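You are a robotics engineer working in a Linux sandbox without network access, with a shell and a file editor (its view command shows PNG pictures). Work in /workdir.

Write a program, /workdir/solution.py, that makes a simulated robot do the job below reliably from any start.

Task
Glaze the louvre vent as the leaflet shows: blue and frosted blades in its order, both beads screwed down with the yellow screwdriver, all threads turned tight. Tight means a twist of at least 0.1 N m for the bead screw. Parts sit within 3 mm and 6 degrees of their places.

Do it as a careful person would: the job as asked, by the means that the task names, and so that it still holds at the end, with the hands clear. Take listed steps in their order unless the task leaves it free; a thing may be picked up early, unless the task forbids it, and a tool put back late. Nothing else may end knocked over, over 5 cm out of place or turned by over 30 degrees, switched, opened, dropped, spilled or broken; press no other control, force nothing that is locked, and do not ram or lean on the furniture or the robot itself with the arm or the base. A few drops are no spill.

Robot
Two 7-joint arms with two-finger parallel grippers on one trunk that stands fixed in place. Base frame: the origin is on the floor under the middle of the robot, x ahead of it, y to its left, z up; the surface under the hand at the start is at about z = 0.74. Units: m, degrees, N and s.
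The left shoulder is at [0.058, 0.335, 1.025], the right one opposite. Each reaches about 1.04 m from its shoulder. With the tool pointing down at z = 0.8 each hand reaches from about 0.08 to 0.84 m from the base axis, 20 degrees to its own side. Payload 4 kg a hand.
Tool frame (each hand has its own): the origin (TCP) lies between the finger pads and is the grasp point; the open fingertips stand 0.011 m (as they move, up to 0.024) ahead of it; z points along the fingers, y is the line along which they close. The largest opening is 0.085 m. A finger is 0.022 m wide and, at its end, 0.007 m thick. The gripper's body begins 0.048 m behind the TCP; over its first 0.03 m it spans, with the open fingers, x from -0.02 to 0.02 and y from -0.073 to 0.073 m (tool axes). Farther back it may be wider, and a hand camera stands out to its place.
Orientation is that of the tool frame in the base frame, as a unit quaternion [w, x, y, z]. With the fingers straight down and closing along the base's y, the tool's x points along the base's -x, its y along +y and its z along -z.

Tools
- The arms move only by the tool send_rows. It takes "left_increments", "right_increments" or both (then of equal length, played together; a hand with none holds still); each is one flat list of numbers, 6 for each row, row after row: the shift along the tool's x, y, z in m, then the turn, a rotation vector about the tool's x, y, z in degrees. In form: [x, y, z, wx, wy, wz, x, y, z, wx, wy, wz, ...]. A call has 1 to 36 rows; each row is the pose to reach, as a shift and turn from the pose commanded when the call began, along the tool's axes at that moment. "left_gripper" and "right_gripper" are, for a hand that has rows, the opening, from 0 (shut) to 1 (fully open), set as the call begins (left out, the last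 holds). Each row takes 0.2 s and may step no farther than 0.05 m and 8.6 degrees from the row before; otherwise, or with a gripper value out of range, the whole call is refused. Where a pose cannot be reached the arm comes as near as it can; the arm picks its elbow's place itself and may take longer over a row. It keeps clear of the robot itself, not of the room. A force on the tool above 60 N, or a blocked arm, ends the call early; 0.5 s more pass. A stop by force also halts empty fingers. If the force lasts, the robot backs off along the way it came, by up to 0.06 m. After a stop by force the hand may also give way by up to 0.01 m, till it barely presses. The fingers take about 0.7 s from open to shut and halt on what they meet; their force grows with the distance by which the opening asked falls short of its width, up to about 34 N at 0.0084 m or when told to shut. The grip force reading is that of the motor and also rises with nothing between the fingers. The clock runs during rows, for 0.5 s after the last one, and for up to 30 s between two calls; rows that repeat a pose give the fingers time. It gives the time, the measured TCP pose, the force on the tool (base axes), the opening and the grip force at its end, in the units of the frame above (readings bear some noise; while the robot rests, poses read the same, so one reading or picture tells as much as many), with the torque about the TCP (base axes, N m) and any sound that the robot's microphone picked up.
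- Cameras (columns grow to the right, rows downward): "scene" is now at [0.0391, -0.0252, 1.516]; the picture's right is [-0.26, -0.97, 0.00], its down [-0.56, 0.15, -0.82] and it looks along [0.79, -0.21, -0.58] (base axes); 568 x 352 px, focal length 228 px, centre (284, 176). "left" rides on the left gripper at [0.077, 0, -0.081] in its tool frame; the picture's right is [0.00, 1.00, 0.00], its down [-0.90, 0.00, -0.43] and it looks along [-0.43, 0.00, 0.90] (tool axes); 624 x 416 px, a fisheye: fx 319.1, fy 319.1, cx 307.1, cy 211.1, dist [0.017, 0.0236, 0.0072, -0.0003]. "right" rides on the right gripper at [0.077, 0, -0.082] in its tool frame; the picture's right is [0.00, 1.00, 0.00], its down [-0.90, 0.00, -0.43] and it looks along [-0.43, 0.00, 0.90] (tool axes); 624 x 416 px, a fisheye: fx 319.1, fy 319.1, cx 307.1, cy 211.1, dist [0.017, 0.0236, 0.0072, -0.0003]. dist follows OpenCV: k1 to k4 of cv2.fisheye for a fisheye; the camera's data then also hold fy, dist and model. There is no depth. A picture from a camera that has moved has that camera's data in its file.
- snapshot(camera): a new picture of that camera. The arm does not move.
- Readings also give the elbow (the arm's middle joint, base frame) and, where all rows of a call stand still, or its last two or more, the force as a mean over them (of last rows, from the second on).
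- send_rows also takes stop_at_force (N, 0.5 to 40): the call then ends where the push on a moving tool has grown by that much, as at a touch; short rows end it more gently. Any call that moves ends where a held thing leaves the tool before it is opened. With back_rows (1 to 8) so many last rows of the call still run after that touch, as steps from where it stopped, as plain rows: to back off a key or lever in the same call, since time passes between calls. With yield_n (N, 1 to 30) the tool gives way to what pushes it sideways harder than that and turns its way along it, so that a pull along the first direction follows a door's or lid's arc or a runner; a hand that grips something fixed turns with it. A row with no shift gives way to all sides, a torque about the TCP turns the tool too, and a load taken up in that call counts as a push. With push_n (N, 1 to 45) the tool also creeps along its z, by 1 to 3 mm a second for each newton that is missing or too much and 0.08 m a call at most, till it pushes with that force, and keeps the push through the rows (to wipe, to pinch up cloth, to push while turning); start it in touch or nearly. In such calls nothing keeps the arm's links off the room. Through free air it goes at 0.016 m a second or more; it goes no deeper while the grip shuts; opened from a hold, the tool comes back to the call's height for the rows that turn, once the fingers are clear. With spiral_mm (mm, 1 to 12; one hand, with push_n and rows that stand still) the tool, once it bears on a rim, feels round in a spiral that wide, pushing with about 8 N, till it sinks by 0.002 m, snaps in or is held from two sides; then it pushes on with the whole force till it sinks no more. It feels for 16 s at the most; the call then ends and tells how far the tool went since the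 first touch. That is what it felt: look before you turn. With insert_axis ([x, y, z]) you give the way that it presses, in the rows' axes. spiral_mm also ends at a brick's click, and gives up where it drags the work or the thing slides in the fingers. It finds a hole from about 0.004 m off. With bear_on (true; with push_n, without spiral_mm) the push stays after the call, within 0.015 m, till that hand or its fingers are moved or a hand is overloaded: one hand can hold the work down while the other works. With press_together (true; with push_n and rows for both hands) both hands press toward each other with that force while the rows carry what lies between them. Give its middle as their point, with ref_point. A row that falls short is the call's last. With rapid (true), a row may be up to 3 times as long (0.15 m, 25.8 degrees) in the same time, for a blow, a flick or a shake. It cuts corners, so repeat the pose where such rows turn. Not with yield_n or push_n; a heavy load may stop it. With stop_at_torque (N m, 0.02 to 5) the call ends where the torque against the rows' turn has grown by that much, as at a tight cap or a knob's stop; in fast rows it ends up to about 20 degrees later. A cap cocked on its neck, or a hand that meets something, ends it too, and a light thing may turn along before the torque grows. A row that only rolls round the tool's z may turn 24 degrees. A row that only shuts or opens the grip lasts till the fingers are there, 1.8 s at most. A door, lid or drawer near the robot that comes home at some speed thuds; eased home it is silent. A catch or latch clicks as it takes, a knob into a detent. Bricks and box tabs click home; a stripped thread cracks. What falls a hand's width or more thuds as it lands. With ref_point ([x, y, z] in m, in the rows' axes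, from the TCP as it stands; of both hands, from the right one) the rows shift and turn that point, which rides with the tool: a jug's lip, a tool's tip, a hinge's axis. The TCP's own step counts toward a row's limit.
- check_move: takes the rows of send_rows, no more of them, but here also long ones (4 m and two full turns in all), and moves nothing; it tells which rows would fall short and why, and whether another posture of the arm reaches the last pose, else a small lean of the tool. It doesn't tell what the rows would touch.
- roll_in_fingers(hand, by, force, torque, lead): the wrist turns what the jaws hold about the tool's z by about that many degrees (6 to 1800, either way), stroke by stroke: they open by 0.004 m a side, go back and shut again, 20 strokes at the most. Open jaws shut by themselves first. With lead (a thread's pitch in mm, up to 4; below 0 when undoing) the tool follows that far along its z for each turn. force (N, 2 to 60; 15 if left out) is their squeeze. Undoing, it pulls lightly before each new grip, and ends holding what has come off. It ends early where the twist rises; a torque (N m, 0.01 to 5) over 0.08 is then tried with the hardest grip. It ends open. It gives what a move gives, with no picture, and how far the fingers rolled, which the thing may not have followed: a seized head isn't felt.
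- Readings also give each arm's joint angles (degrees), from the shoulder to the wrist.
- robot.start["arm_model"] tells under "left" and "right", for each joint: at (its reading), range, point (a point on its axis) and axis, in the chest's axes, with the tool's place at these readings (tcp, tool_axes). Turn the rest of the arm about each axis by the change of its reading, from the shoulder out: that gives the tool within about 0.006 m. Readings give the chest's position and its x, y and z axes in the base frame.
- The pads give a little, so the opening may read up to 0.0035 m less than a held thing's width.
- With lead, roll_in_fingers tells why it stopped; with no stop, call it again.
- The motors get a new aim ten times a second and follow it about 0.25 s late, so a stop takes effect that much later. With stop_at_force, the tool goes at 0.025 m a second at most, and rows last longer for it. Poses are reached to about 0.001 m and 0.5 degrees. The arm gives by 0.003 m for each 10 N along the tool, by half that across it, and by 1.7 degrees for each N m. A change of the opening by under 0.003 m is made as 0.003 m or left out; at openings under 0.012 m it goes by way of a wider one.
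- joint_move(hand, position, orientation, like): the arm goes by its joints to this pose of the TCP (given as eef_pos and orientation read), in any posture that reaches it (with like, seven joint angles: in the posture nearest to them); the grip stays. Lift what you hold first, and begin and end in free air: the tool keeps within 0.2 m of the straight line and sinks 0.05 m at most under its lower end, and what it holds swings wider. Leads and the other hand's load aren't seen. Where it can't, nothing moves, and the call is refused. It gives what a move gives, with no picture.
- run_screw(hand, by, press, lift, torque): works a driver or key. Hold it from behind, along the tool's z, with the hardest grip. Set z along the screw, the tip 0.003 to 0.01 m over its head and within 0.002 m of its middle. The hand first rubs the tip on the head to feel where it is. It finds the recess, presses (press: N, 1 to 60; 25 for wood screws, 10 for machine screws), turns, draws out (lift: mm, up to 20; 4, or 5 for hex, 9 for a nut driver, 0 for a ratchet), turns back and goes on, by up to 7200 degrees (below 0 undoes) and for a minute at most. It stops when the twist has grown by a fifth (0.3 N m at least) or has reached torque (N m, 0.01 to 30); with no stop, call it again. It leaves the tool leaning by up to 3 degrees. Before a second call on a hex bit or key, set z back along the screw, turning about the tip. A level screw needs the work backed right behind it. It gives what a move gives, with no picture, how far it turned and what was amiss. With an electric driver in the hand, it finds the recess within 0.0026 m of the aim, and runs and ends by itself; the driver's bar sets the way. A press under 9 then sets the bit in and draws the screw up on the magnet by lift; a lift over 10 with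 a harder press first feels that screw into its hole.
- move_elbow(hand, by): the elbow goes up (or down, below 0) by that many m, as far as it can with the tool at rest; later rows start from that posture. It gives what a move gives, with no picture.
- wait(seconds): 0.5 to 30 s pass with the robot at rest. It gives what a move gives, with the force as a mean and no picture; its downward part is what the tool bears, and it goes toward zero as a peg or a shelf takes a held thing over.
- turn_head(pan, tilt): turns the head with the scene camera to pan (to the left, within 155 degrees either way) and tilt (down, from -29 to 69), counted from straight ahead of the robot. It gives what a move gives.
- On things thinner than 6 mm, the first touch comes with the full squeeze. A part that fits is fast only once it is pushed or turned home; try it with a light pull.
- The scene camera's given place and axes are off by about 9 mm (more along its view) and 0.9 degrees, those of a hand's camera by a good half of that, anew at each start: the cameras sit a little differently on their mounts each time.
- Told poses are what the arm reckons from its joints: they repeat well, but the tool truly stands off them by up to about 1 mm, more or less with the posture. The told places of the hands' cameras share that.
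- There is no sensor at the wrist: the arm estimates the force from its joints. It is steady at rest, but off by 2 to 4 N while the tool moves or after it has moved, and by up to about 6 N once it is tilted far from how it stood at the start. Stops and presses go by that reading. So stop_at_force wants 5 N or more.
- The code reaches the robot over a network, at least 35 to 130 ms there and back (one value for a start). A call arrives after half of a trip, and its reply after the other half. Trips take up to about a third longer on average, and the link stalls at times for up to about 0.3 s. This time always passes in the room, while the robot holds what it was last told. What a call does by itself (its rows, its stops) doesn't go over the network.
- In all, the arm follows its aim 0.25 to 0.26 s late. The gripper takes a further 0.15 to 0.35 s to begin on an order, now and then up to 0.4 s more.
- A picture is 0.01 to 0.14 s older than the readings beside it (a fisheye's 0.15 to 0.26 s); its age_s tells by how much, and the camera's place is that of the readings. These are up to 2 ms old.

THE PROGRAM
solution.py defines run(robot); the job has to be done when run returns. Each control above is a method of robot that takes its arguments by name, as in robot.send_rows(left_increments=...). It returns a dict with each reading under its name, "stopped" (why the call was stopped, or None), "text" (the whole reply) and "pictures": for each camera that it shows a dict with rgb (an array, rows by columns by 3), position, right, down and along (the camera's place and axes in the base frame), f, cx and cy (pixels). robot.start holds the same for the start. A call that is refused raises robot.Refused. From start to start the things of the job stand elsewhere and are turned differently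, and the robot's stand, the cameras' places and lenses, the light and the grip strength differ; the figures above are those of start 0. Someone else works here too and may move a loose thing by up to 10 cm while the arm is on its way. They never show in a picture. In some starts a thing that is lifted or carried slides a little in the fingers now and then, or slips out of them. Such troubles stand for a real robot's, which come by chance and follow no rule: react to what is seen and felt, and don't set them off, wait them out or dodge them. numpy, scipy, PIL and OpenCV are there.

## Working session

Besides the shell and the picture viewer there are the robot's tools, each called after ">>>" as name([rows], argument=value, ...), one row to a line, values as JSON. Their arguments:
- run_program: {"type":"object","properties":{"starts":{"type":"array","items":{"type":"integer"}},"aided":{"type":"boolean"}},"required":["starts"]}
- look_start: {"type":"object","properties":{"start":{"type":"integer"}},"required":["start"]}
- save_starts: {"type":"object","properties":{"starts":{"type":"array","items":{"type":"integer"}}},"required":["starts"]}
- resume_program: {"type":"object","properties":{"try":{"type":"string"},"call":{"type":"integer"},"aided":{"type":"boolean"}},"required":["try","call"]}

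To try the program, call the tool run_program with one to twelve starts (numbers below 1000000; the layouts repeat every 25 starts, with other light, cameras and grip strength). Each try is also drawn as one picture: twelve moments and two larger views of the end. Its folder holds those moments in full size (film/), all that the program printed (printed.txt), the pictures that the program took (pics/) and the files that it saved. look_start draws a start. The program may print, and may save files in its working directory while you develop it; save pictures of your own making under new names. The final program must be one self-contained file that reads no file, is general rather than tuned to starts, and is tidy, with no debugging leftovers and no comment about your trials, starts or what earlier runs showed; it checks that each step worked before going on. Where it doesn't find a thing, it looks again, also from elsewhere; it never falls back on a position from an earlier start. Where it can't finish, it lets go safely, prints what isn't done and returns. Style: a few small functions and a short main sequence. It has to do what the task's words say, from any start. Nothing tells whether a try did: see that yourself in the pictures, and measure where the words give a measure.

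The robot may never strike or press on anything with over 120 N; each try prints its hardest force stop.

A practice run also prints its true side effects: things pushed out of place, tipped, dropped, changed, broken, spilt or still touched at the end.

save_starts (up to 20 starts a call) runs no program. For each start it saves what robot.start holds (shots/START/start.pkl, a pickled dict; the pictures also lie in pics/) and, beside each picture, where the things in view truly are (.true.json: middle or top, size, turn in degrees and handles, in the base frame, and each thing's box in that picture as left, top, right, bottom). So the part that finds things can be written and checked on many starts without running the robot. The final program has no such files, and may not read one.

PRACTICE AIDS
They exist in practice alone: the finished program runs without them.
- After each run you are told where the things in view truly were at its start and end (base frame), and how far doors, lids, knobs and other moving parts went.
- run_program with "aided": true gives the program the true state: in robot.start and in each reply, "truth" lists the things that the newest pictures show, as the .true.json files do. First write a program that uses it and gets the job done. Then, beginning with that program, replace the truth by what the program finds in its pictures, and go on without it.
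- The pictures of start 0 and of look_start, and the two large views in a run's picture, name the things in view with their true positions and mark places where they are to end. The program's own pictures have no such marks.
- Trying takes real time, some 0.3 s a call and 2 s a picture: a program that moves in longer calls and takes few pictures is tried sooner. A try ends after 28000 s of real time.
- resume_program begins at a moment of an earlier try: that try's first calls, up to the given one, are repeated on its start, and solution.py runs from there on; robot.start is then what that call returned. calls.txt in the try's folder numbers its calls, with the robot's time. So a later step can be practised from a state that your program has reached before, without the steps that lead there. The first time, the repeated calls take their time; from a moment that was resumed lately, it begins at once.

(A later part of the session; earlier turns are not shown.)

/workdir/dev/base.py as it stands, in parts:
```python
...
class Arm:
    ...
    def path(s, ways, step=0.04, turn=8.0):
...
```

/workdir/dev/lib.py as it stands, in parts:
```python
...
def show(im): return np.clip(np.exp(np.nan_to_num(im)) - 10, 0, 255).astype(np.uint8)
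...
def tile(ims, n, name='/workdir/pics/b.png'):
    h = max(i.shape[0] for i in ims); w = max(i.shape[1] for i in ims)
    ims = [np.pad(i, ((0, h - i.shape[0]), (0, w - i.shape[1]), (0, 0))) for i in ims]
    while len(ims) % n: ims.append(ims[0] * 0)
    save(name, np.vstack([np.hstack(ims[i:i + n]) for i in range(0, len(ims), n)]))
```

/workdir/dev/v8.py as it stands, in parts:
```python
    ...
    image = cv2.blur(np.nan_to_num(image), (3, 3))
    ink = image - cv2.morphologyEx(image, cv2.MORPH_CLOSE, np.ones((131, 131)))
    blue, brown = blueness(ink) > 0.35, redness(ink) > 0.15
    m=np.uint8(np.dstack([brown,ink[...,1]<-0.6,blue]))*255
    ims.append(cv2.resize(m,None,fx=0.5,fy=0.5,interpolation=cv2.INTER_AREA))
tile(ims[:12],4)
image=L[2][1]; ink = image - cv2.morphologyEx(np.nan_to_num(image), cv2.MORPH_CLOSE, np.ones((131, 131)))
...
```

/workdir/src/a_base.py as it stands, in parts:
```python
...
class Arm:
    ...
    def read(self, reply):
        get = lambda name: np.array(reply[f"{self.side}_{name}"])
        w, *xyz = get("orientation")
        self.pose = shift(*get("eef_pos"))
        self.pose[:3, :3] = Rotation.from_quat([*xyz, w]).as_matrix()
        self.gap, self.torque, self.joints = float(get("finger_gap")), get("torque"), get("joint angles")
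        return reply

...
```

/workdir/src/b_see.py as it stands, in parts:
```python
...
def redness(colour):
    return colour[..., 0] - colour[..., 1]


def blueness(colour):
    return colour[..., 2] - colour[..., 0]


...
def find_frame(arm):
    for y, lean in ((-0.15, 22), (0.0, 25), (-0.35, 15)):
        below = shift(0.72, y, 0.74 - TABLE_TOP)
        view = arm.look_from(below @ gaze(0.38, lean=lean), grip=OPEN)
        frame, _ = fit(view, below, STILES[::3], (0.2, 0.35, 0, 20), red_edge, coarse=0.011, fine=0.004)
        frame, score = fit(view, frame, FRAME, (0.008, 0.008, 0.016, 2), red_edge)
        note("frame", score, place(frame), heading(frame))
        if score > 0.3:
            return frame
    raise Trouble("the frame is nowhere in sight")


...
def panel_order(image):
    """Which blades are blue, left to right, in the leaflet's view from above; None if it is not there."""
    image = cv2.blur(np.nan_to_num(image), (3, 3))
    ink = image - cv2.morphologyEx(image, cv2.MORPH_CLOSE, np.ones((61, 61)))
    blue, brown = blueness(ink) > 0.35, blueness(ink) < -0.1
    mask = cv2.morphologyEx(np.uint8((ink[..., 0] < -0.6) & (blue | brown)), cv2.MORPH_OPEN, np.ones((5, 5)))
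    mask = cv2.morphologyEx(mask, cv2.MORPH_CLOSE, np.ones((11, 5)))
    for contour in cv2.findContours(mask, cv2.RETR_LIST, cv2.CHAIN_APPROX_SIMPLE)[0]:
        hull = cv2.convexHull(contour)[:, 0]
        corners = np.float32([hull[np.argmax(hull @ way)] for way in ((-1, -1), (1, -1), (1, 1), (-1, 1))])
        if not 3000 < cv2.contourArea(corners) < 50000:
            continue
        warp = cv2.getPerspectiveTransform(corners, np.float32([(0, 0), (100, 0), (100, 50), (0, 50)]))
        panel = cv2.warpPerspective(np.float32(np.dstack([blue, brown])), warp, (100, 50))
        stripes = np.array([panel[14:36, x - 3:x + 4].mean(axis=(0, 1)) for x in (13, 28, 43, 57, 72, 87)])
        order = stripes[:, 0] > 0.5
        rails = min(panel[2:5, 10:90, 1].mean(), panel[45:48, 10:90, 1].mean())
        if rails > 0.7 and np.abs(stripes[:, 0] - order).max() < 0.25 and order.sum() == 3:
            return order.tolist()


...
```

View /workdir/pics/b.png

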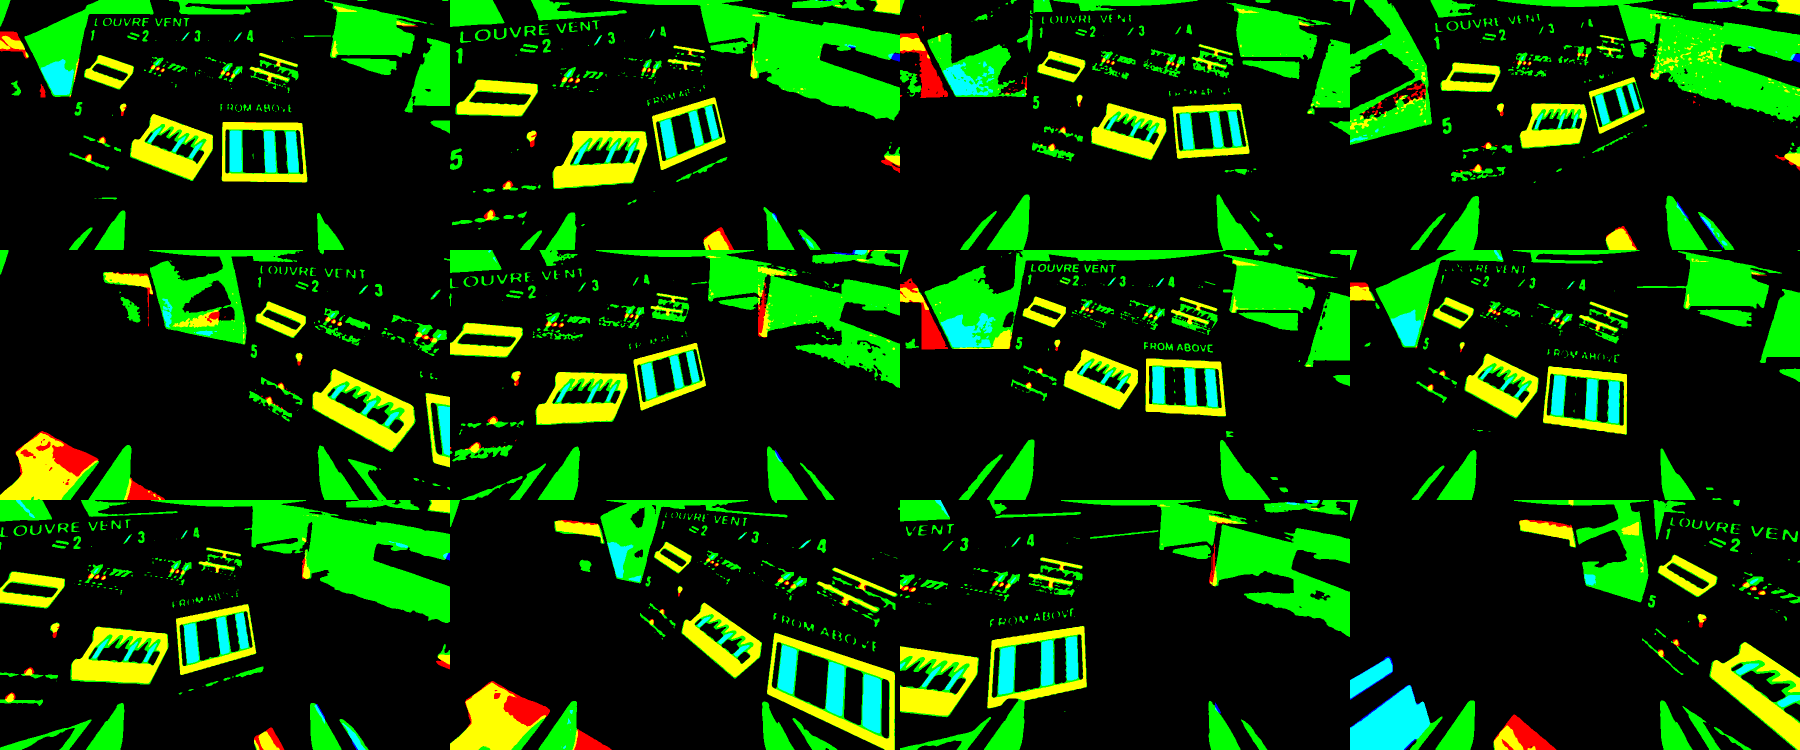

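```bash
cd /workdir && python - <<'EOF'
s=open('src/b_see.py').read()
old=s[s.index("    ink = image - cv2.morphologyEx"):s.index("    for contour in cv2.findContours")]
new='''    ink = image - cv2.morphologyEx(image, cv2.MORPH_CLOSE, np.ones((131, 131)))
    dark = ink[..., 1] < -0.55
    blue, brown = dark & (blueness(ink) > 0.3), dark & (redness(ink) > 0.12)
    mask = cv2.morphologyEx(np.uint8(blue | brown), cv2.MORPH_CLOSE, np.ones((11, 3)))
'''
s=s.replace(old,new).replace("if score > 0.3:\n            return frame","if score > 0.35:\n            return frame")
open('src/b_see.py','w').write(s)
EOF
cat > dev/v9.py <<'EOF'
exec(open('/workdir/dev/lib.py').read())
for s,im in pickle.load(open('dev/leaf.pkl','rb')):
    t=time.time(); o=panel_order(im); print(s,o and ''.join('fb'[k] for k in o), round(time.time()-t,2),end=' | ')
EOF
python dev/v9.py; ls runs runs/017_start4 runs/017_start4/pics | head -80; cat runs/017_start4/notes.txt
```

```text
1 bffbfb 0.05 | 1 bffbfb 0.04 | 4 bffbfb 0.04 | 4 bffbfb 0.04 | 4 None 0.04 | 4 bffbfb 0.04 | 6 bffbfb 0.04 | 11 bffbfb 0.04 | 11 bffbfb 0.04 | 11 bffbfb 0.04 | 11 bffbfb 0.04 | 11 None 0.04 | 13 bffbfb 0.04 | 13 bffbfb 0.04 | 13 None 0.04 | 13 bffbfb 0.04 | 13 None 0.04 | 22 bffbfb 0.04 | 22 bffbfb 0.04 | runs:
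002_start1
004_start0
005_start0
006_start0
007_start0
008_start0
009_start0
010_start0
011_start0
012_start0
013_start0
014_start0
015_start0
016_start0
017_start1
017_start11
017_start13
017_start22
017_start4
017_start6

runs/017_start4:
calls.txt
film
film.png
notes.txt
pics
printed.txt
record.pkl
solution.py

runs/017_start4/pics:
000_left.json
000_left.png
000_right.json
000_right.png
000_scene.json
000_scene.png
006_right.json
006_right.png
008_right.json
008_right.png
011_right.json
011_right.png
013_right.json
013_right.png
016_right.json
016_right.png
018_right.json
018_right.png
021_right.json
021_right.png
023_right.json
023_right.png
025_right.json
025_right.png
028_right.json
028_right.png
030_right.json
030_right.png
032_right.json
032_right.png
036_left.json
036_left.png
039_left.json
039_left.png
041_left.json
041_left.png
043_left.json
043_left.png
046_left.json
046_left.png
049_left.json
049_left.png
[0|0] wall 00:00:46
[8|1] [ 76.8  23.6  78.2 104.5 -30.5  42.6  11.8]
[18|2] [-37.5  22.2 -75.1 105.1  55.1  48.8 -61.4]
[20|4] frame 0.577 [ 0.7185 -0.1479  0.8214] 0.071
[33|14] calibrate right 29 0.3866 [ 1.2591 -0.2236  2.3637  0.3892 -0.0314 -0.041   3.0662 -1.158  -1.2686  0.0636] [ 0.7216 -0.149   0.8201] 0.1346
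[42|16] leaflet None
[44|18] leaflet None
[46|20] leaflet None
[48|22] leaflet [True, False, False, True, False, True]
[66|37] calibrate left 29 0.5939 [-0.2532 -1.6162 -2.5857 -0.3393 -0.4931 -0.637  -1.6297 -2.0621 -2.2401  0.2383] [ 0.72   -0.1511  0.8179] 0.3729
[76|39] [   7.4   35.4  -21.9   76.9 -156.3  -55.1  145.1] [-34.7  15.1 -20.2 103.2  -5.5  34.2  20.4]
[76|39] end wall 00:02:55 cpu 14.8778
```

```bash
cd /workdir && cat > dev/v10.py <<'EOF'
exec(open('/workdir/dev/lib.py').read())
L=pickle.load(open('dev/leaf.pkl','rb'))
a=cv2.resize(show(L[1][1]+0.1)[60:420,0:560],None,fx=2.2,fy=2.2,interpolation=cv2.INTER_CUBIC)
b=cv2.resize(show(L[7][1]+0.3)[200:440,200:620],None,fx=2.9,fy=2.9,interpolation=cv2.INTER_CUBIC)
tile([a,b],1)
EOF
python dev/v10.py; ls runs/00[5-9]_start0/ runs/006_start0/pics | head -70; cat shots/0/pics/000_scene.true.json | head -50
```

```text
runs/005_start0/:
calls.txt
film
film.png
pics
pics.pkl
printed.txt
solution.py

runs/006_start0/:
calls.txt
film
film.png
pics
pics.pkl
printed.txt
solution.py

runs/006_start0/pics:
000_left.json
000_left.png
000_right.json
000_right.png
000_scene.json
000_scene.png
004_right.json
004_right.png
007_right.json
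007_right.png
009_right.json
009_right.png
012_right.json
012_right.png
014_right.json
014_right.png
017_right.json
017_right.png
019_right.json
019_right.png
022_right.json
022_right.png
024_right.json
024_right.png
026_right.json
026_right.png
029_right.json
029_right.png
032_right.json
032_right.png
035_right.json
035_right.png
038_right.json
038_right.png
040_right.json
040_right.png
046_right.json
046_right.png
050_left.json
050_left.png
052_left.json
052_left.png
055_left.json
055_left.png
059_left.json
059_left.png
061_left.json
061_left.png

runs/007_start0/:
calls.txt
{"time_s": 0.0, "things": [{"name": "blue blade", "centre": [0.695, 0.196, 0.79], "size": [0.005, 0.15, 0.07], "yaw": -90.0, "tilt": 0, "foot_top_z": [0.755, 0.825], "box": [185, 224, 194, 265]}, {"name": "frosted blade", "centre": [0.695, 0.16, 0.79], "size": [0.005, 0.15, 0.07], "yaw": -90.0, "tilt": 0, "foot_top_z": [0.755, 0.825], "box": [195, 222, 202, 263]}, {"name": "frosted blade", "centre": [0.695, 0.268, 0.79], "size": [0.005, 0.15, 0.07], "yaw": -90.0, "tilt": 0, "foot_top_z": [0.755, 0.825], "box": [164, 235, 174, 270]}, {"name": "blue blade", "centre": [0.695, 0.232, 0.79], "size": [0.005, 0.15, 0.07], "yaw": -90.0, "tilt": 0, "foot_top_z": [0.755, 0.825], "box": [174, 227, 185, 267]}, {"name": "frosted blade", "centre": [0.695, 0.34, 0.79], "size": [0.005, 0.15, 0.07], "yaw": -90.0, "tilt": 0, "foot_top_z": [0.755, 0.825], "box": [141, 232, 157, 274]}, {"name": "blue blade", "centre": [0.695, 0.304, 0.79], "size": [0.005, 0.15, 0.07], "yaw": -90.0, "tilt": 0, "foot_top_z": [0.755, 0.825], "box": [153, 232, 167, 272]}, {"name": "glazing bead", "centre": [0.695, -0.265, 0.768], "size": [0.3, 0.028, 0.01], "yaw": 0.0, "tilt": 0, "foot_top_z": [0.763, 0.773], "box": [291, 206, 316, 255]},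 {"name": "glazing bead", "centre": [0.695, -0.325, 0.768], "size": [0.3, 0.028, 0.01], "yaw": 0.0, "tilt": 0, "foot_top_z": [0.763, 0.773], "box": [302, 202, 331, 252]}, {"name": "bead screw", "centre": [0.579, -0.15, 0.764], "size": [0.011, 0.011, 0.018], "yaw": -162.0, "tilt": 0, "foot_top_z": [0.755, 0.773]}, {"name": "bead screw", "centre": [0.524, -0.329, 0.749], "size": [0.011, 0.011, 0.018], "yaw": -6.0, "tilt": 0, "foot_top_z": [0.74, 0.758]}, {"name": "louvre frame", "centre": [0.72, -0.05, 0.79], "size": [0.3, 0.192, 0.071], "yaw": -90.0, "tilt": 0, "foot_top_z": [0.755, 0.826], "box": [213, 202, 291, 259]}, {"name": "louvre job board", "centre": [0.695, -0.05, 0.755], "size": [0.84, 0.33, 0.031], "yaw": -90.0, "tilt": 0, "foot_top_z": [0.74, 0.771], "box": [133, 197, 362, 302]}, {"name": "cross screwdriver", "centre": [0.74, -0.41, 0.77], "size": [0.204, 0.034, 0.031], "yaw": 0.0, "tilt": 0, "foot_top_z": [0.755, 0.786], "handles": [[0.683, -0.41, 0.77]], "box": [323, 204, 340, 230]}]}
```

View /workdir/pics/b.png

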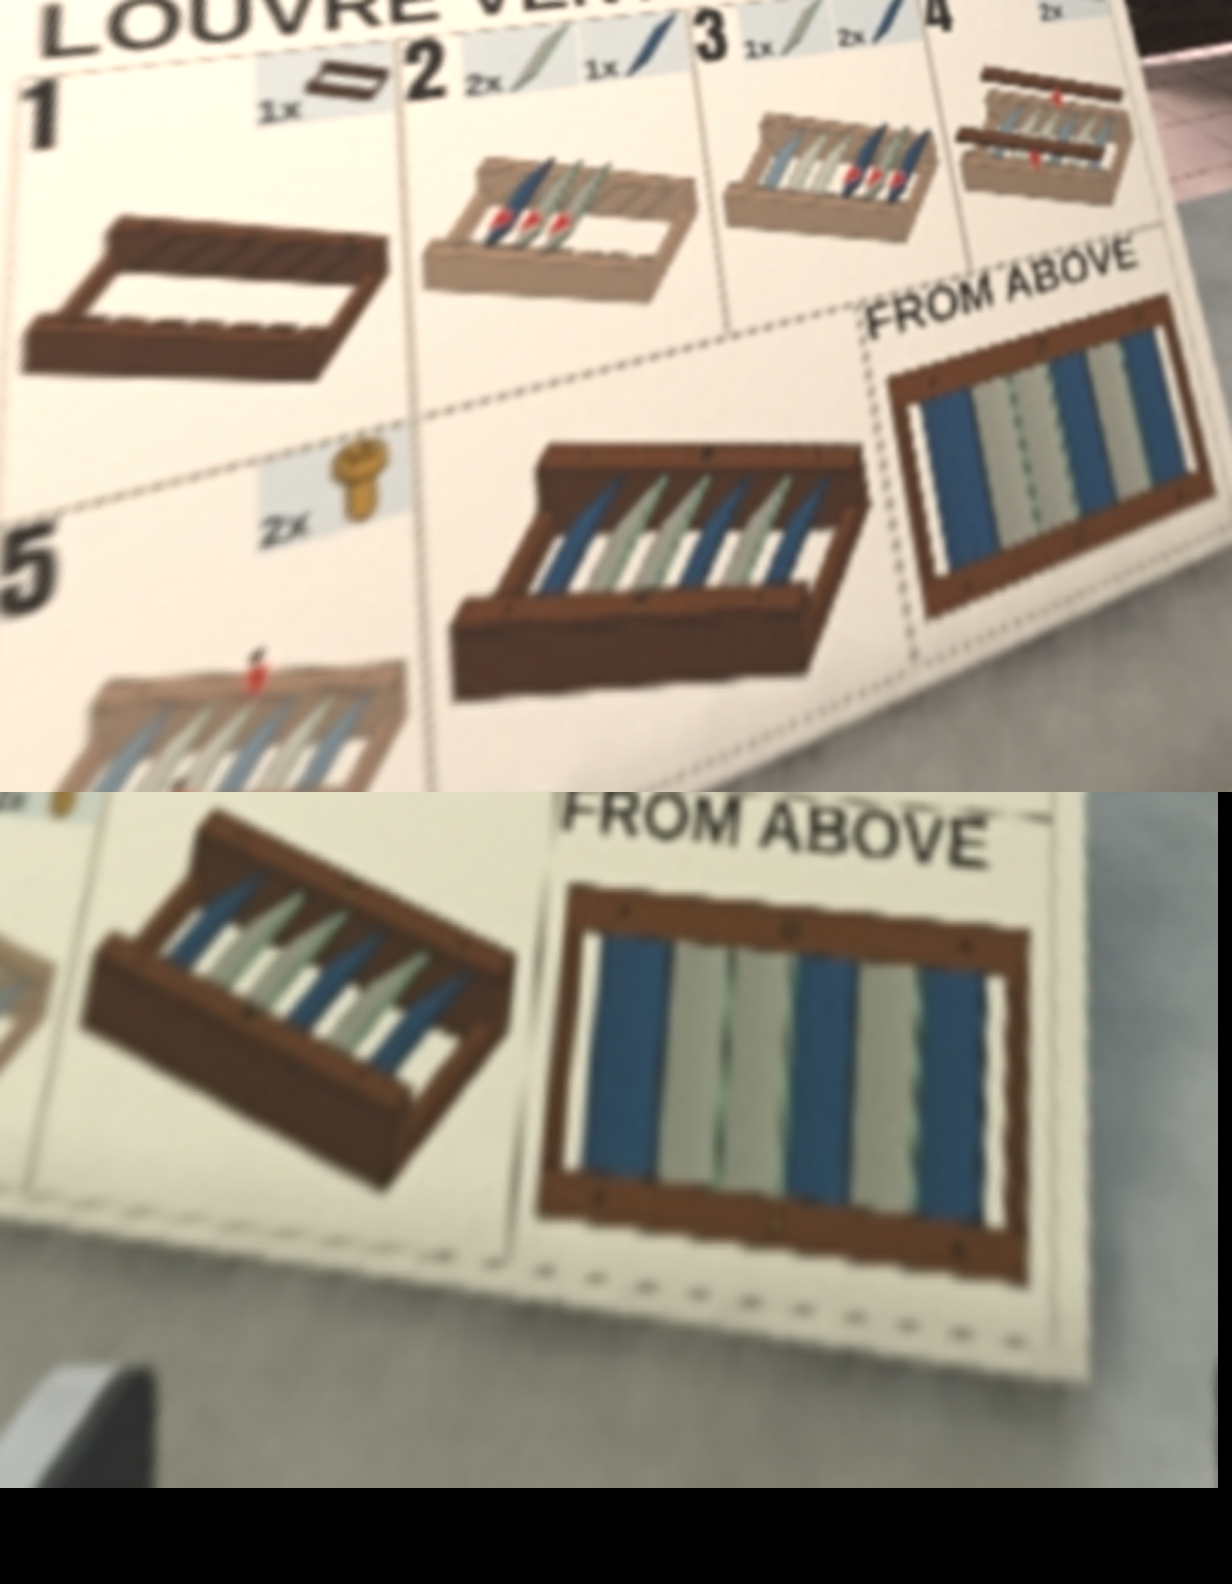

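```bash
cd /workdir && for r in 005 006 007 008 009 010 011 012 013 014 015 016; do python - <<EOF
import pickle,os
f='runs/${r}_start0/pics.pkl'
if os.path.exists(f):
    d=pickle.load(open(f,'rb')); print('$r', list(d.keys())[:40] if isinstance(d,dict) else len(d))
EOF
done; cat dev/base.py | head -80
```

```text
005 ['a1', 'a7', 'a8', 'a9', 'b3', 'b4', 'g1', 'g2', 'r1']
006 ['a0', 'a1', 'a2', 'a3', 'a4', 'a5', 'a6', 'a7', 'a8', 'a9', 'b0', 'b1', 'b2', 'b3', 'b4', 'leaf', 'g0', 'g1', 'g2', 'r0', 'r1']
007 ['over0', 'lifted0', 'before0', 'watch0', 'own0', 'done0', 'over1', 'lifted1', 'before1', 'watch1', 'own1', 'watch2', 'own2', 'watch3', 'own3', 'watch4', 'own4', 'watch5', 'own5', 'done5', 'end']
008 ['over0', 'lifted0', 'before0', 'watch0', 'own0', 'done0', 'over1', 'lifted1', 'before1', 'watch1', 'own1', 'over2', 'watch2', 'own2', 'over3']
009 ['bead1', 'hover1', 'laid1', 'bead-1', 'hover-1', 'laid-1', 'screw1', 'shover1', 'swatch1', 'sin1', 'sinl1', 'screw-1', 'shover-1', 'swatch-1', 'sin-1', 'sinl-1', 'driver', 'dwatch']
010 ['mid', 'a45', 'a-45', 'a0', 'y-35', 'y-60', 'last']
011 ['s0', 's30', 'p30', 'p0']
012 ['u0', 'u1', 'u2', 'u3', 'u4', 'u5', 'u6', 'u7']
013 ['p', 't0', 'l0', 'b0', 'i0', 't1', 'l1', 'b1', 'i1', 't2', 'l2', 'b2', 'i2']
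014 ['p', 't0', 'l0', 'b0', 'i0', 't1', 'l1', 'b1', 'i1', 't2', 'l2', 'b2', 'i2', 't3', 'l3', 'b3', 'i3', 't4', 'l4', 'b4', 'i4']
015 ['y30', 'y0', 'A', 'B', 'A0', 'B0', 'A1', 'B1', 'A2', 'B2', 'A3', 'B3', 'A4', 'B4', 'A5', 'B5', 'A6', 'B6', 'A7', 'B7', 'A8', 'B8', 'A9', 'B9', 'A10', 'B10', 'A11', 'B11', 'A12', 'B12', 'A13', 'B13', 'A14', 'B14', 'A15', 'B15', 'A16', 'B16', 'A17', 'B17']
016 ['A0', 'B0', 'A1', 'B1', 'A2', 'B2', 'A3', 'B3', 'A4', 'B4', 'A5', 'B5', 'A6', 'B6']
import numpy as np, cv2, pickle
from scipy.spatial.transform import Rotation as Rot

X, Y, Z = np.eye(3)
DOWN = np.diag([1.0, -1.0, -1.0])
np.set_printoptions(precision=4, suppress=True, linewidth=200)
def rot(axis, deg):
    return Rot.from_rotvec(np.radians(deg) * np.asarray(axis, float) / np.linalg.norm(axis)).as_matrix()
def qmat(q):
    return Rot.from_quat([q[1], q[2], q[3], q[0]]).as_matrix()
def mquat(R):
    x, y, z, w = Rot.from_matrix(R).as_quat()
    return [w, x, y, z]
PICS = {}
class Arm:
    def __init__(s, robot, side, start0):
        s.robot, s.side = robot, side
        s.K = Kin(start0, side)
        s.take(robot.start); s.sync()
    def take(s, r):
        s.r = r
        s.p = np.array(r[s.side + '_eef_pos']); s.R = qmat(r[s.side + '_orientation'])
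        s.gap = r[s.side + '_finger_gap']; s.f = np.array(r[s.side + '_contact_force']); s.t = np.array(r[s.side + '_torque'])
        s.q = r[s.side + '_joint angles']
        return r
    def sync(s):
        s.cp, s.cR = s.p.copy(), s.R.copy()
    def rows(s, poses):
        out = []
        for p, R in poses:
            out += list(s.cR.T @ (p - s.cp)) + list(np.degrees(Rot.from_matrix(s.cR.T @ R).as_rotvec()))
        return [float(v) for v in out]
    def path(s, ways, step=0.04, turn=8.0):
        p0, R0, out = s.cp, s.cR, []
        for p, R in ways:
            p = np.asarray(p, float)
            v = Rot.from_matrix(R0.T @ R).as_rotvec()
            n = max(1, int(np.ceil(max(np.linalg.norm(p - p0) / step, np.degrees(np.linalg.norm(v)) / turn))))
            out += [(p0 + (p - p0) * k / n, R0 @ Rot.from_rotvec(v * k / n).as_matrix()) for k in range(1, n + 1)]
            p0, R0 = p, R
        return out
    def send(s, poses, grip=None, **kw):
        for i in range(0, len(poses), 36):
            part = poses[i:i + 36]
            a = {s.side + '_increments': s.rows(part)}
            if grip is not None: a[s.side + '_gripper'] = float(np.clip(grip / 0.085, 0, 1))
            r = s.take(s.robot.send_rows(**a, **kw))
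            s.cp, s.cR = part[-1]
            extra = [k for k in r if ' ' in k and not any(w in k for w in ('joint', 'chest', 'head pan', 'so far', 'mean force', 'stopped in'))]
            if extra: print('   EXTRA', [(k, r[k]) for k in extra])
            if r['stopped']:
                print('   STOP', s.side, r['stopped'][:150]); s.sync()
                if not kw: raise RuntimeError('stop')
                break
        return r
    def go(s, p=None, R=None, grip=None, step=0.04, turn=8.0, hold=0, free=True, **kw):
        p = s.cp if p is None else np.asarray(p, float); R = s.cR if R is None else R
        if free: s.sync()
        poses = s.path([(p, R)], step, turn)
        return s.send(poses + [poses[-1]] * hold, grip, **kw)
    def grip(s, w):
        return s.send([(s.cp, s.cR)], w)
    def err(s):
        return np.round((s.p - s.cp) * 1000, 1), np.round(np.degrees(Rot.from_matrix(s.R @ s.cR.T).as_rotvec()), 2)
    def log(s, n):
        f = lambda v, k=1, d=1: ','.join(f'{x * k:.{d}f}' for x in v)
        print(n, s.side[0], f"t{s.r['time']:.0f} p", f(s.p, 1000), 'e', f(s.err()[0]), f'g{s.gap * 1000:.1f} F', f(s.f), 'T', f(s.t, 1, 2), 'q', f(s.q, 1, 0), 'el', f(s.r[s.side + '_elbow'], 1, 2))
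    def snap(s, n):
        r = s.robot.snapshot(camera=s.side); c = r['pictures'][s.side]; c['tcp'] = s.p; c['R'] = s.R
        c['all'] = {k: v for k, v in r.items() if k not in ('pictures', 'text')}; PICS[n] = c
        pickle.dump(PICS, open('pics.pkl', 'wb'))
        return c
    def jm(s, p, R, sw, like=None):
        p = np.asarray(p, float)
        Q, E, S = s.K.postures(p, R, np.arange(-30, 100, 3.0))
        m = np.minimum(Q - s.K.lim[:, 0], s.K.lim[:, 1] - Q); m[:, 3] = 99
        c = ((S - sw) / 20) ** 2 + (np.clip(15 - m, 0, 99) ** 2).sum(1) / 100 + (Q[:, 1] < 0) * 20 + (Q[:, 5] < 0) * 20
        if like is not None: c = np.abs(Q - like).sum(1)
        q = Q[np.argmin(c)]
        r = s.take(s.robot.joint_move(hand=s.side, position=[float(v) for v in p], orientation=mquat(R), like=[float(v) for v in q]))
```

```bash
cd /workdir && cat > dev/w1.py <<'EOF'
exec(open('/workdir/dev/lib.py').read())
d=pickle.load(open('runs/007_start0/pics.pkl','rb'))
tile([d[k]['rgb'] for k in ('over0','lifted0','before0','watch0','own0','done0','watch1','own1','watch4','own4','done5','end')],3)
EOF
python dev/w1.py; cat runs/007_start0/printed.txt | cut -c1-200 | head -40;  cat runs/008_start0/printed.txt | cut -c1-200 | head -40
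```

```text
home l t 3.9 [0.5948 0.1996 0.9747] err [-0.2 -0.4 -0.3] [ 0.04 -0.04 -0.23] gap 0.0853 F [-0.3  0.3  1.3] T [0.04 0.13 0.03] q [ 15  24  -3  94  10  44 157] el [0.23 0.29 1.41]
home r t 6.1 [ 0.6202 -0.1999  0.975 ] err [0.2 0.1 0. ] [-0.11  0.3  -0.02] gap 0.0853 F [-1.8  2.  -0.1] T [-0.46 -0.29  0.07] q [-14  36 -50  87  44  56 132] el [ 0.29 -0.4   1.37]
over l t 7.7 [0.6948 0.1967 0.8947] err [-0.2  0.7 -0.3] [-0.04 -0.04  0.23] gap 0.0204 F [-0.9 -0.1 -0.2] T [ 0.16 -0.04  0.03] q [ 12  41  -3  80  11  41 158] el [0.33 0.28 1.34]
   EXTRA [('left_mean force', [0.79, 0.47, 1.39]), ('right_mean force', [-2.03, 0.29, 0.79])]
gripped l t 10.5 [0.695  0.196  0.8233] err [0.  0.  0.3] [-0.02  0.08  0.11] gap 0.0052 F [0.7 0.4 1.4] T [-0.03  0.3   0.1 ] q [ 13  46  -2  83  11  32 157] el [0.36 0.27 1.32]
lifted l t 12.3 [0.6947 0.1967 0.925 ] err [-0.3  0.7  0. ] [-0.04  0.19  0.23] gap 0.0048 F [ 0.4  1.  -2.9] T [0.1  0.25 0.1 ] q [ 12  39  -3  77  10  45 160] el [0.32 0.28 1.35]
   EXTRA [('the left upper arm leant on something, up to 31 N', ''), ('stopped in row 9 (left hand)', 'the arm was blocked (upper arm on something outside); the commanded pose is now the measured one'
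   STOP left stopped in row 9 (left hand): the arm was blocked (upper arm on something outside); the commanded pose is now the measured one
offer l t 14.5 [0.6486 0.1187 0.9499] err [0. 0. 0.] [0. 0. 0.] gap 0.0048 F [-0.7  0.4 -3.1] T [-0.07  0.02  0.14] q [-35  55 -62  95   2  23 170] el [0.33 0.54 1.27]
   EXTRA [('the left upper arm leant on something, up to 21 N', '')]
before r t 17.7 [ 0.6147 -0.059   0.9705] err [-0.3  1.   0.5] [ 0.02 -0.33  0.13] gap 0.03 F [-2.9  0.   0.1] T [-0.02  0.   -0.16] q [-43 103 -92 104  40  12 152] el [ 0.35 -0.62  0.93]
   EXTRA [('the left upper arm leant on something, up to 17 N', '')]
   EXTRA [('left_mean force', [-0.1, -0.26, -0.53]), ('right_mean force', [-3.08, -0.29, 1.51]), ('the left upper arm leant on something, up to 17 N', '')]
taken r t 20.1 [ 0.6156 -0.0038  0.9705] err [ 0.6 -0.8  0.5] [ 0.03  0.16 -0.2 ] gap 0.0 F [-2.1 -0.5  1.5] T [-0.12  0.22 -0.09] q [-36 100 -89 104  40   3 150] el [ 0.39 -0.58  0.96]
   EXTRA [('left_mean force', [-0.2, 0.48, -0.7]), ('right_mean force', [-1.54, -1.32, 0.57]), ('the left upper arm leant on something, up to 17 N', '')]
   EXTRA [('the left upper arm leant on something, up to 58 N', ''), ('stopped in row 2 (left hand)', 'the arm was blocked (upper arm on something outside); the commanded pose is now the measured one'
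   STOP left stopped in row 2 (left hand): the arm was blocked (upper arm on something outside); the commanded pose is now the measured one
away l t 23.0 [0.6322 0.094  0.9577] err [0. 0. 0.] [0. 0. 0.] gap 0.03 F [0.3 1.1 0.4] T [-0.02  0.22  0.  ] q [-34  55 -64  97   5  21 167] el [0.34 0.53 1.27]
pre r t 25.0 [ 0.7201 -0.0264  0.8804] err [ 0.1 -0.6 -0.5] [0.02 0.06 0.19] gap 0.0 F [-1.3 -1.3 -0.8] T [ 0.17 -0.04  0.12] q [-16  65 -60  77  40  28 136] el [ 0.42 -0.44  1.21]
watch l t 26.5 [0.7199 0.0985 0.9457] err [-0.1 -0.3 -0.1] [ 0.    0.03 -0.07] gap 0.0853 F [0.5 0.  0.5] T [0.13 0.22 0.04] q [-21  68 -61  57   6  59 169] el [0.42 0.48 1.19]
in r t 30.8 [0.7196 0.0325 0.8126] err [-0.4  1.8 -0.9] [0.02 0.06 0.19] gap 0.0 F [-2.2 -0.9  1.7] T [ 0.07 -0.16  0.12] q [ -7  70 -53  75  42  20 132] el [ 0.45 -0.38  1.17]
   EXTRA [('left_mean force', [0.22, -0.16, 0.33]), ('right_mean force', [-2.2, 0.04, 0.44])]
out r t 33.3 [ 0.7197 -0.0165  0.8696] err [-0.3 -0.3  0.2] [0.12 0.06 0.21] gap 0.014 F [-1.7 -0.5  0.5] T [ 0.08 -0.04  0.05] q [-14  66 -59  77  40  26 135] el [ 0.43 -0.43  1.2 ]
over l t 36.9 [0.6948 0.1596 0.8937] err [-0.2 -0.4 -1.3] [ 0.09 -0.15  0.13] gap 0.0204 F [ 0.1 -0.6  0.3] T [0.14 0.24 0.15] q [  2  46 -30  76  38  48 137] el [0.36 0.32 1.32]
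   EXTRA [('left_mean force', [-0.39, 0.43, 0.74]), ('right_mean force', [-1.75, -0.21, -0.11])]
gripped l t 39.9 [0.6951 0.1599 0.8231] err [ 0.1 -0.1  0.1] [ 0.15  0.08 -0.21] gap 0.0048 F [-0.2  0.5  0.8] T [0.05 0.2  0.07] q [  4  51 -26  80  42  40 132] el [0.38 0.32 1.29]
lifted l t 41.7 [0.6949 0.1608 0.9249] err [-0.1  0.8 -0.1] [0.09 0.19 0.13] gap 0.0048 F [-1.5 -0.1 -1.7] T [ 0.17 -0.08 -0.05] q [  2  44 -30  74  36  52 140] el [0.35 0.33 1.33]
   EXTRA [('the left upper arm leant on something, up to 33 N', ''), ('stopped in row 8 (left hand)', 'the arm was blocked (upper arm on something outside); the commanded pose is now the measured one'
   STOP left stopped in row 8 (left hand): the arm was blocked (upper arm on something outside); the commanded pose is now the measured one
offer l t 43.9 [0.6483 0.1028 0.9507] err [0. 0. 0.] [0. 0. 0.] gap 0.0048 F [-2.4 -3.1  0.6] T [ 0.38 -0.04  0.49] q [-34  57 -67  95  18  22 154] el [0.34 0.54 1.26]
   EXTRA [('the left upper arm leant on something, up to 43 N', '')]
before r t 46.0 [ 0.615  -0.0612  0.9698] err [ 0.  -1.2 -0.2] [-0.09 -0.07  0.05] gap 0.03 F [-4.5 -1.6  2.1] T [-0.36  0.07 -0.18] q [-43 103 -92 104  40  12 152] el [ 0.35 -0.62  0.94]
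   EXTRA [('the left upper arm leant on something, up to 43 N', '')]
   EXTRA [('left_mean force', [-0.28, 0.11, -0.8]), ('right_mean force', [-3.09, -0.62, 1.32]), ('the left upper arm leant on something, up to 41 N', '')]
taken r t 48.5 [ 0.6159 -0.0012  0.9706] err [0.9 1.8 0.6] [-0.04  0.25  0.05] gap 0.0 F [-2.1  1.9  0.7] T [-0.1   0.05 -0.14] q [-36 100 -89 104  41   3 149] el [ 0.39 -0.58  0.96]
   EXTRA [('left_mean force', [0.25, 0.0, 0.14]), ('right_mean force', [-2.8, 0.45, 1.03]), ('the left upper arm leant on something, up to 41 N', '')]
   EXTRA [('the left upper arm leant on something, up to 58 N', ''), ('stopped in row 2 (left hand)', 'the arm was blocked (upper arm on something outside); the commanded pose is now the measured one'
   STOP left stopped in row 2 (left hand): the arm was blocked (upper arm on something outside); the commanded pose is now the measured one
away l t 51.4 [0.6381 0.0855 0.9523] err [0. 0. 0.] [0. 0. 0.] gap 0.03 F [ 0.5  0.8 -0.5] T [ 0.07  0.31 -0.03] q [-33  57 -67  95  18  22 154] el [0.35 0.53 1.26]
pre r t 53.3 [ 0.7196 -0.0661  0.8803] err [-0.4 -0.3 -0.6] [ 0.4  -0.01 -0.01] gap 0.0 F [-2.4 -0.4  1.8] T [-0.25  0.03 -0.03] q [-21  66 -64  79  41  29 138] el [ 0.41 -0.48  1.2 ]
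home l t8 p 594.8,200.1,1005.1 e -0.2,0.1,0.1 g85.3 F -1.6,-0.9,-0.9 T 0.29,-0.20,0.03 q 30,22,18,91,-3,48,-12 el 0.20,0.26,1.41
home r t18 p 619.8,-199.9,1004.8 e -0.2,0.1,-0.2 g85.3 F -2.3,0.4,0.5 T -0.14,-0.19,-0.03 q -13,33,-49,84,39,59,-44 el 0.28,-0.39,1.38
gripped l t24 p 694.6,195.7,822.8 e -0.4,-0.3,-0.2 g4.8 F 0.1,0.4,0.7 T 0.07,0.15,0.04 q 20,46,11,84,-6,31,-9 el 0.35,0.23,1.31
offer l t33 p 645.6,63.2,959.9 e 0.6,0.2,-0.1 g4.8 F -0.8,-0.2,-1.1 T 0.03,0.01,-0.05 q 3,58,9,99,-109,89,66 el 0.42,0.32,1.25
before r t36 p 645.1,-60.2,961.0 e 0.1,-0.2,1.0 g30.0 F -2.1,-1.0,0.6 T -0.01,0.12,-0.02 q -41,103,-91,97,22,15,-9 el 0.36,-0.61,0.94
taken r t39 p 644.6,-3.2,959.7 e -0.4,-0.2,-0.3 g4.8 F -3.6,0.1,2.4 T -0.18,0.04,-0.32 q -34,102,-90,97,21,7,-9 el 0.39,-0.57,0.95
pre r t43 p 720.1,-25.4,880.1 e 0.1,0.4,-0.8 g4.8 F -1.7,-1.4,0.3 T 0.13,-0.21,0.17 q -12,61,-51,77,21,24,-31 el 0.41,-0.42,1.24
watch l t44 p 685.3,119.1,985.8 e 0.3,0.3,0.0 g85.3 F -0.4,-1.2,-0.7 T -0.07,0.28,0.13 q -2,58,10,90,-105,91,57 el 0.42,0.35,1.25
in r t49 p 720.1,29.8,814.4 e 0.1,-0.9,0.9 g4.8 F -3.6,-3.6,1.2 T -0.17,-0.09,0.15 q -4,66,-45,76,21,16,-33 el 0.44,-0.36,1.20
   short by -0.001707228093788277
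taken r t75 p 644.7,-3.1,959.6 e -0.3,-0.1,-0.4 g4.8 F -2.7,-0.6,0.6 T -0.09,0.03,-0.14 q -34,102,-90,97,21,7,-10 el 0.39,-0.57,0.95
in r t85 p 719.5,-11.5,814.7 e -0.5,-2.2,1.2 g4.8 F -6.2,-3.6,3.8 T 0.00,-0.26,0.08 q -9,66,-46,79,20,16,-29 el 0.43,-0.40,1.20
   short by -0.0006417908682601083
taken r t112 p 645.0,-2.2,959.6 e 0.0,0.8,-0.4 g5.2 F -3.5,-0.3,0.9 T 0.07,-0.03,-0.25 q -34,101,-89,97,15,7,-4 el 0.40,-0.57,0.95
in r t122 p 720.6,-49.3,813.4 e 0.6,-0.0,-0.1 g4.8 F 0.8,0.1,-1.3 T 0.10,-0.14,0.04 q -14,66,-48,80,18,18,-23 el 0.43,-0.43,1.20
   short by -0.003051781385625144
Traceback (most recent call last):
  File "solution.py", line 136, in run
    L.jm(H + [0, 0.033, 0], rot(X, -90) @ T, -10); lg and L.log('offer')
    ~~~~^^^^^^^^^^^^^^^^^^^^^^^^^^^^^^^^^^^^^^^^^
  File "solution.py", line 80, in jm
    r = s.take(s.robot.joint_move(hand=s.side, position=[float(v) for v in p], orientation=mquat(R), like=[float(v) for v in q]))
               ~~~~~~~~~~~~~~~~~~^^^^^^^^^^^^^^^^^^^^^^^^^^^^^^^^^^^^^^^^^^^^^^^^^^^^^^^^^^^^^^^^^^^^^^^^^^^^^^^^^^^^^^^^^^^^^^^
Refused: it found no way there; nothing moved
```

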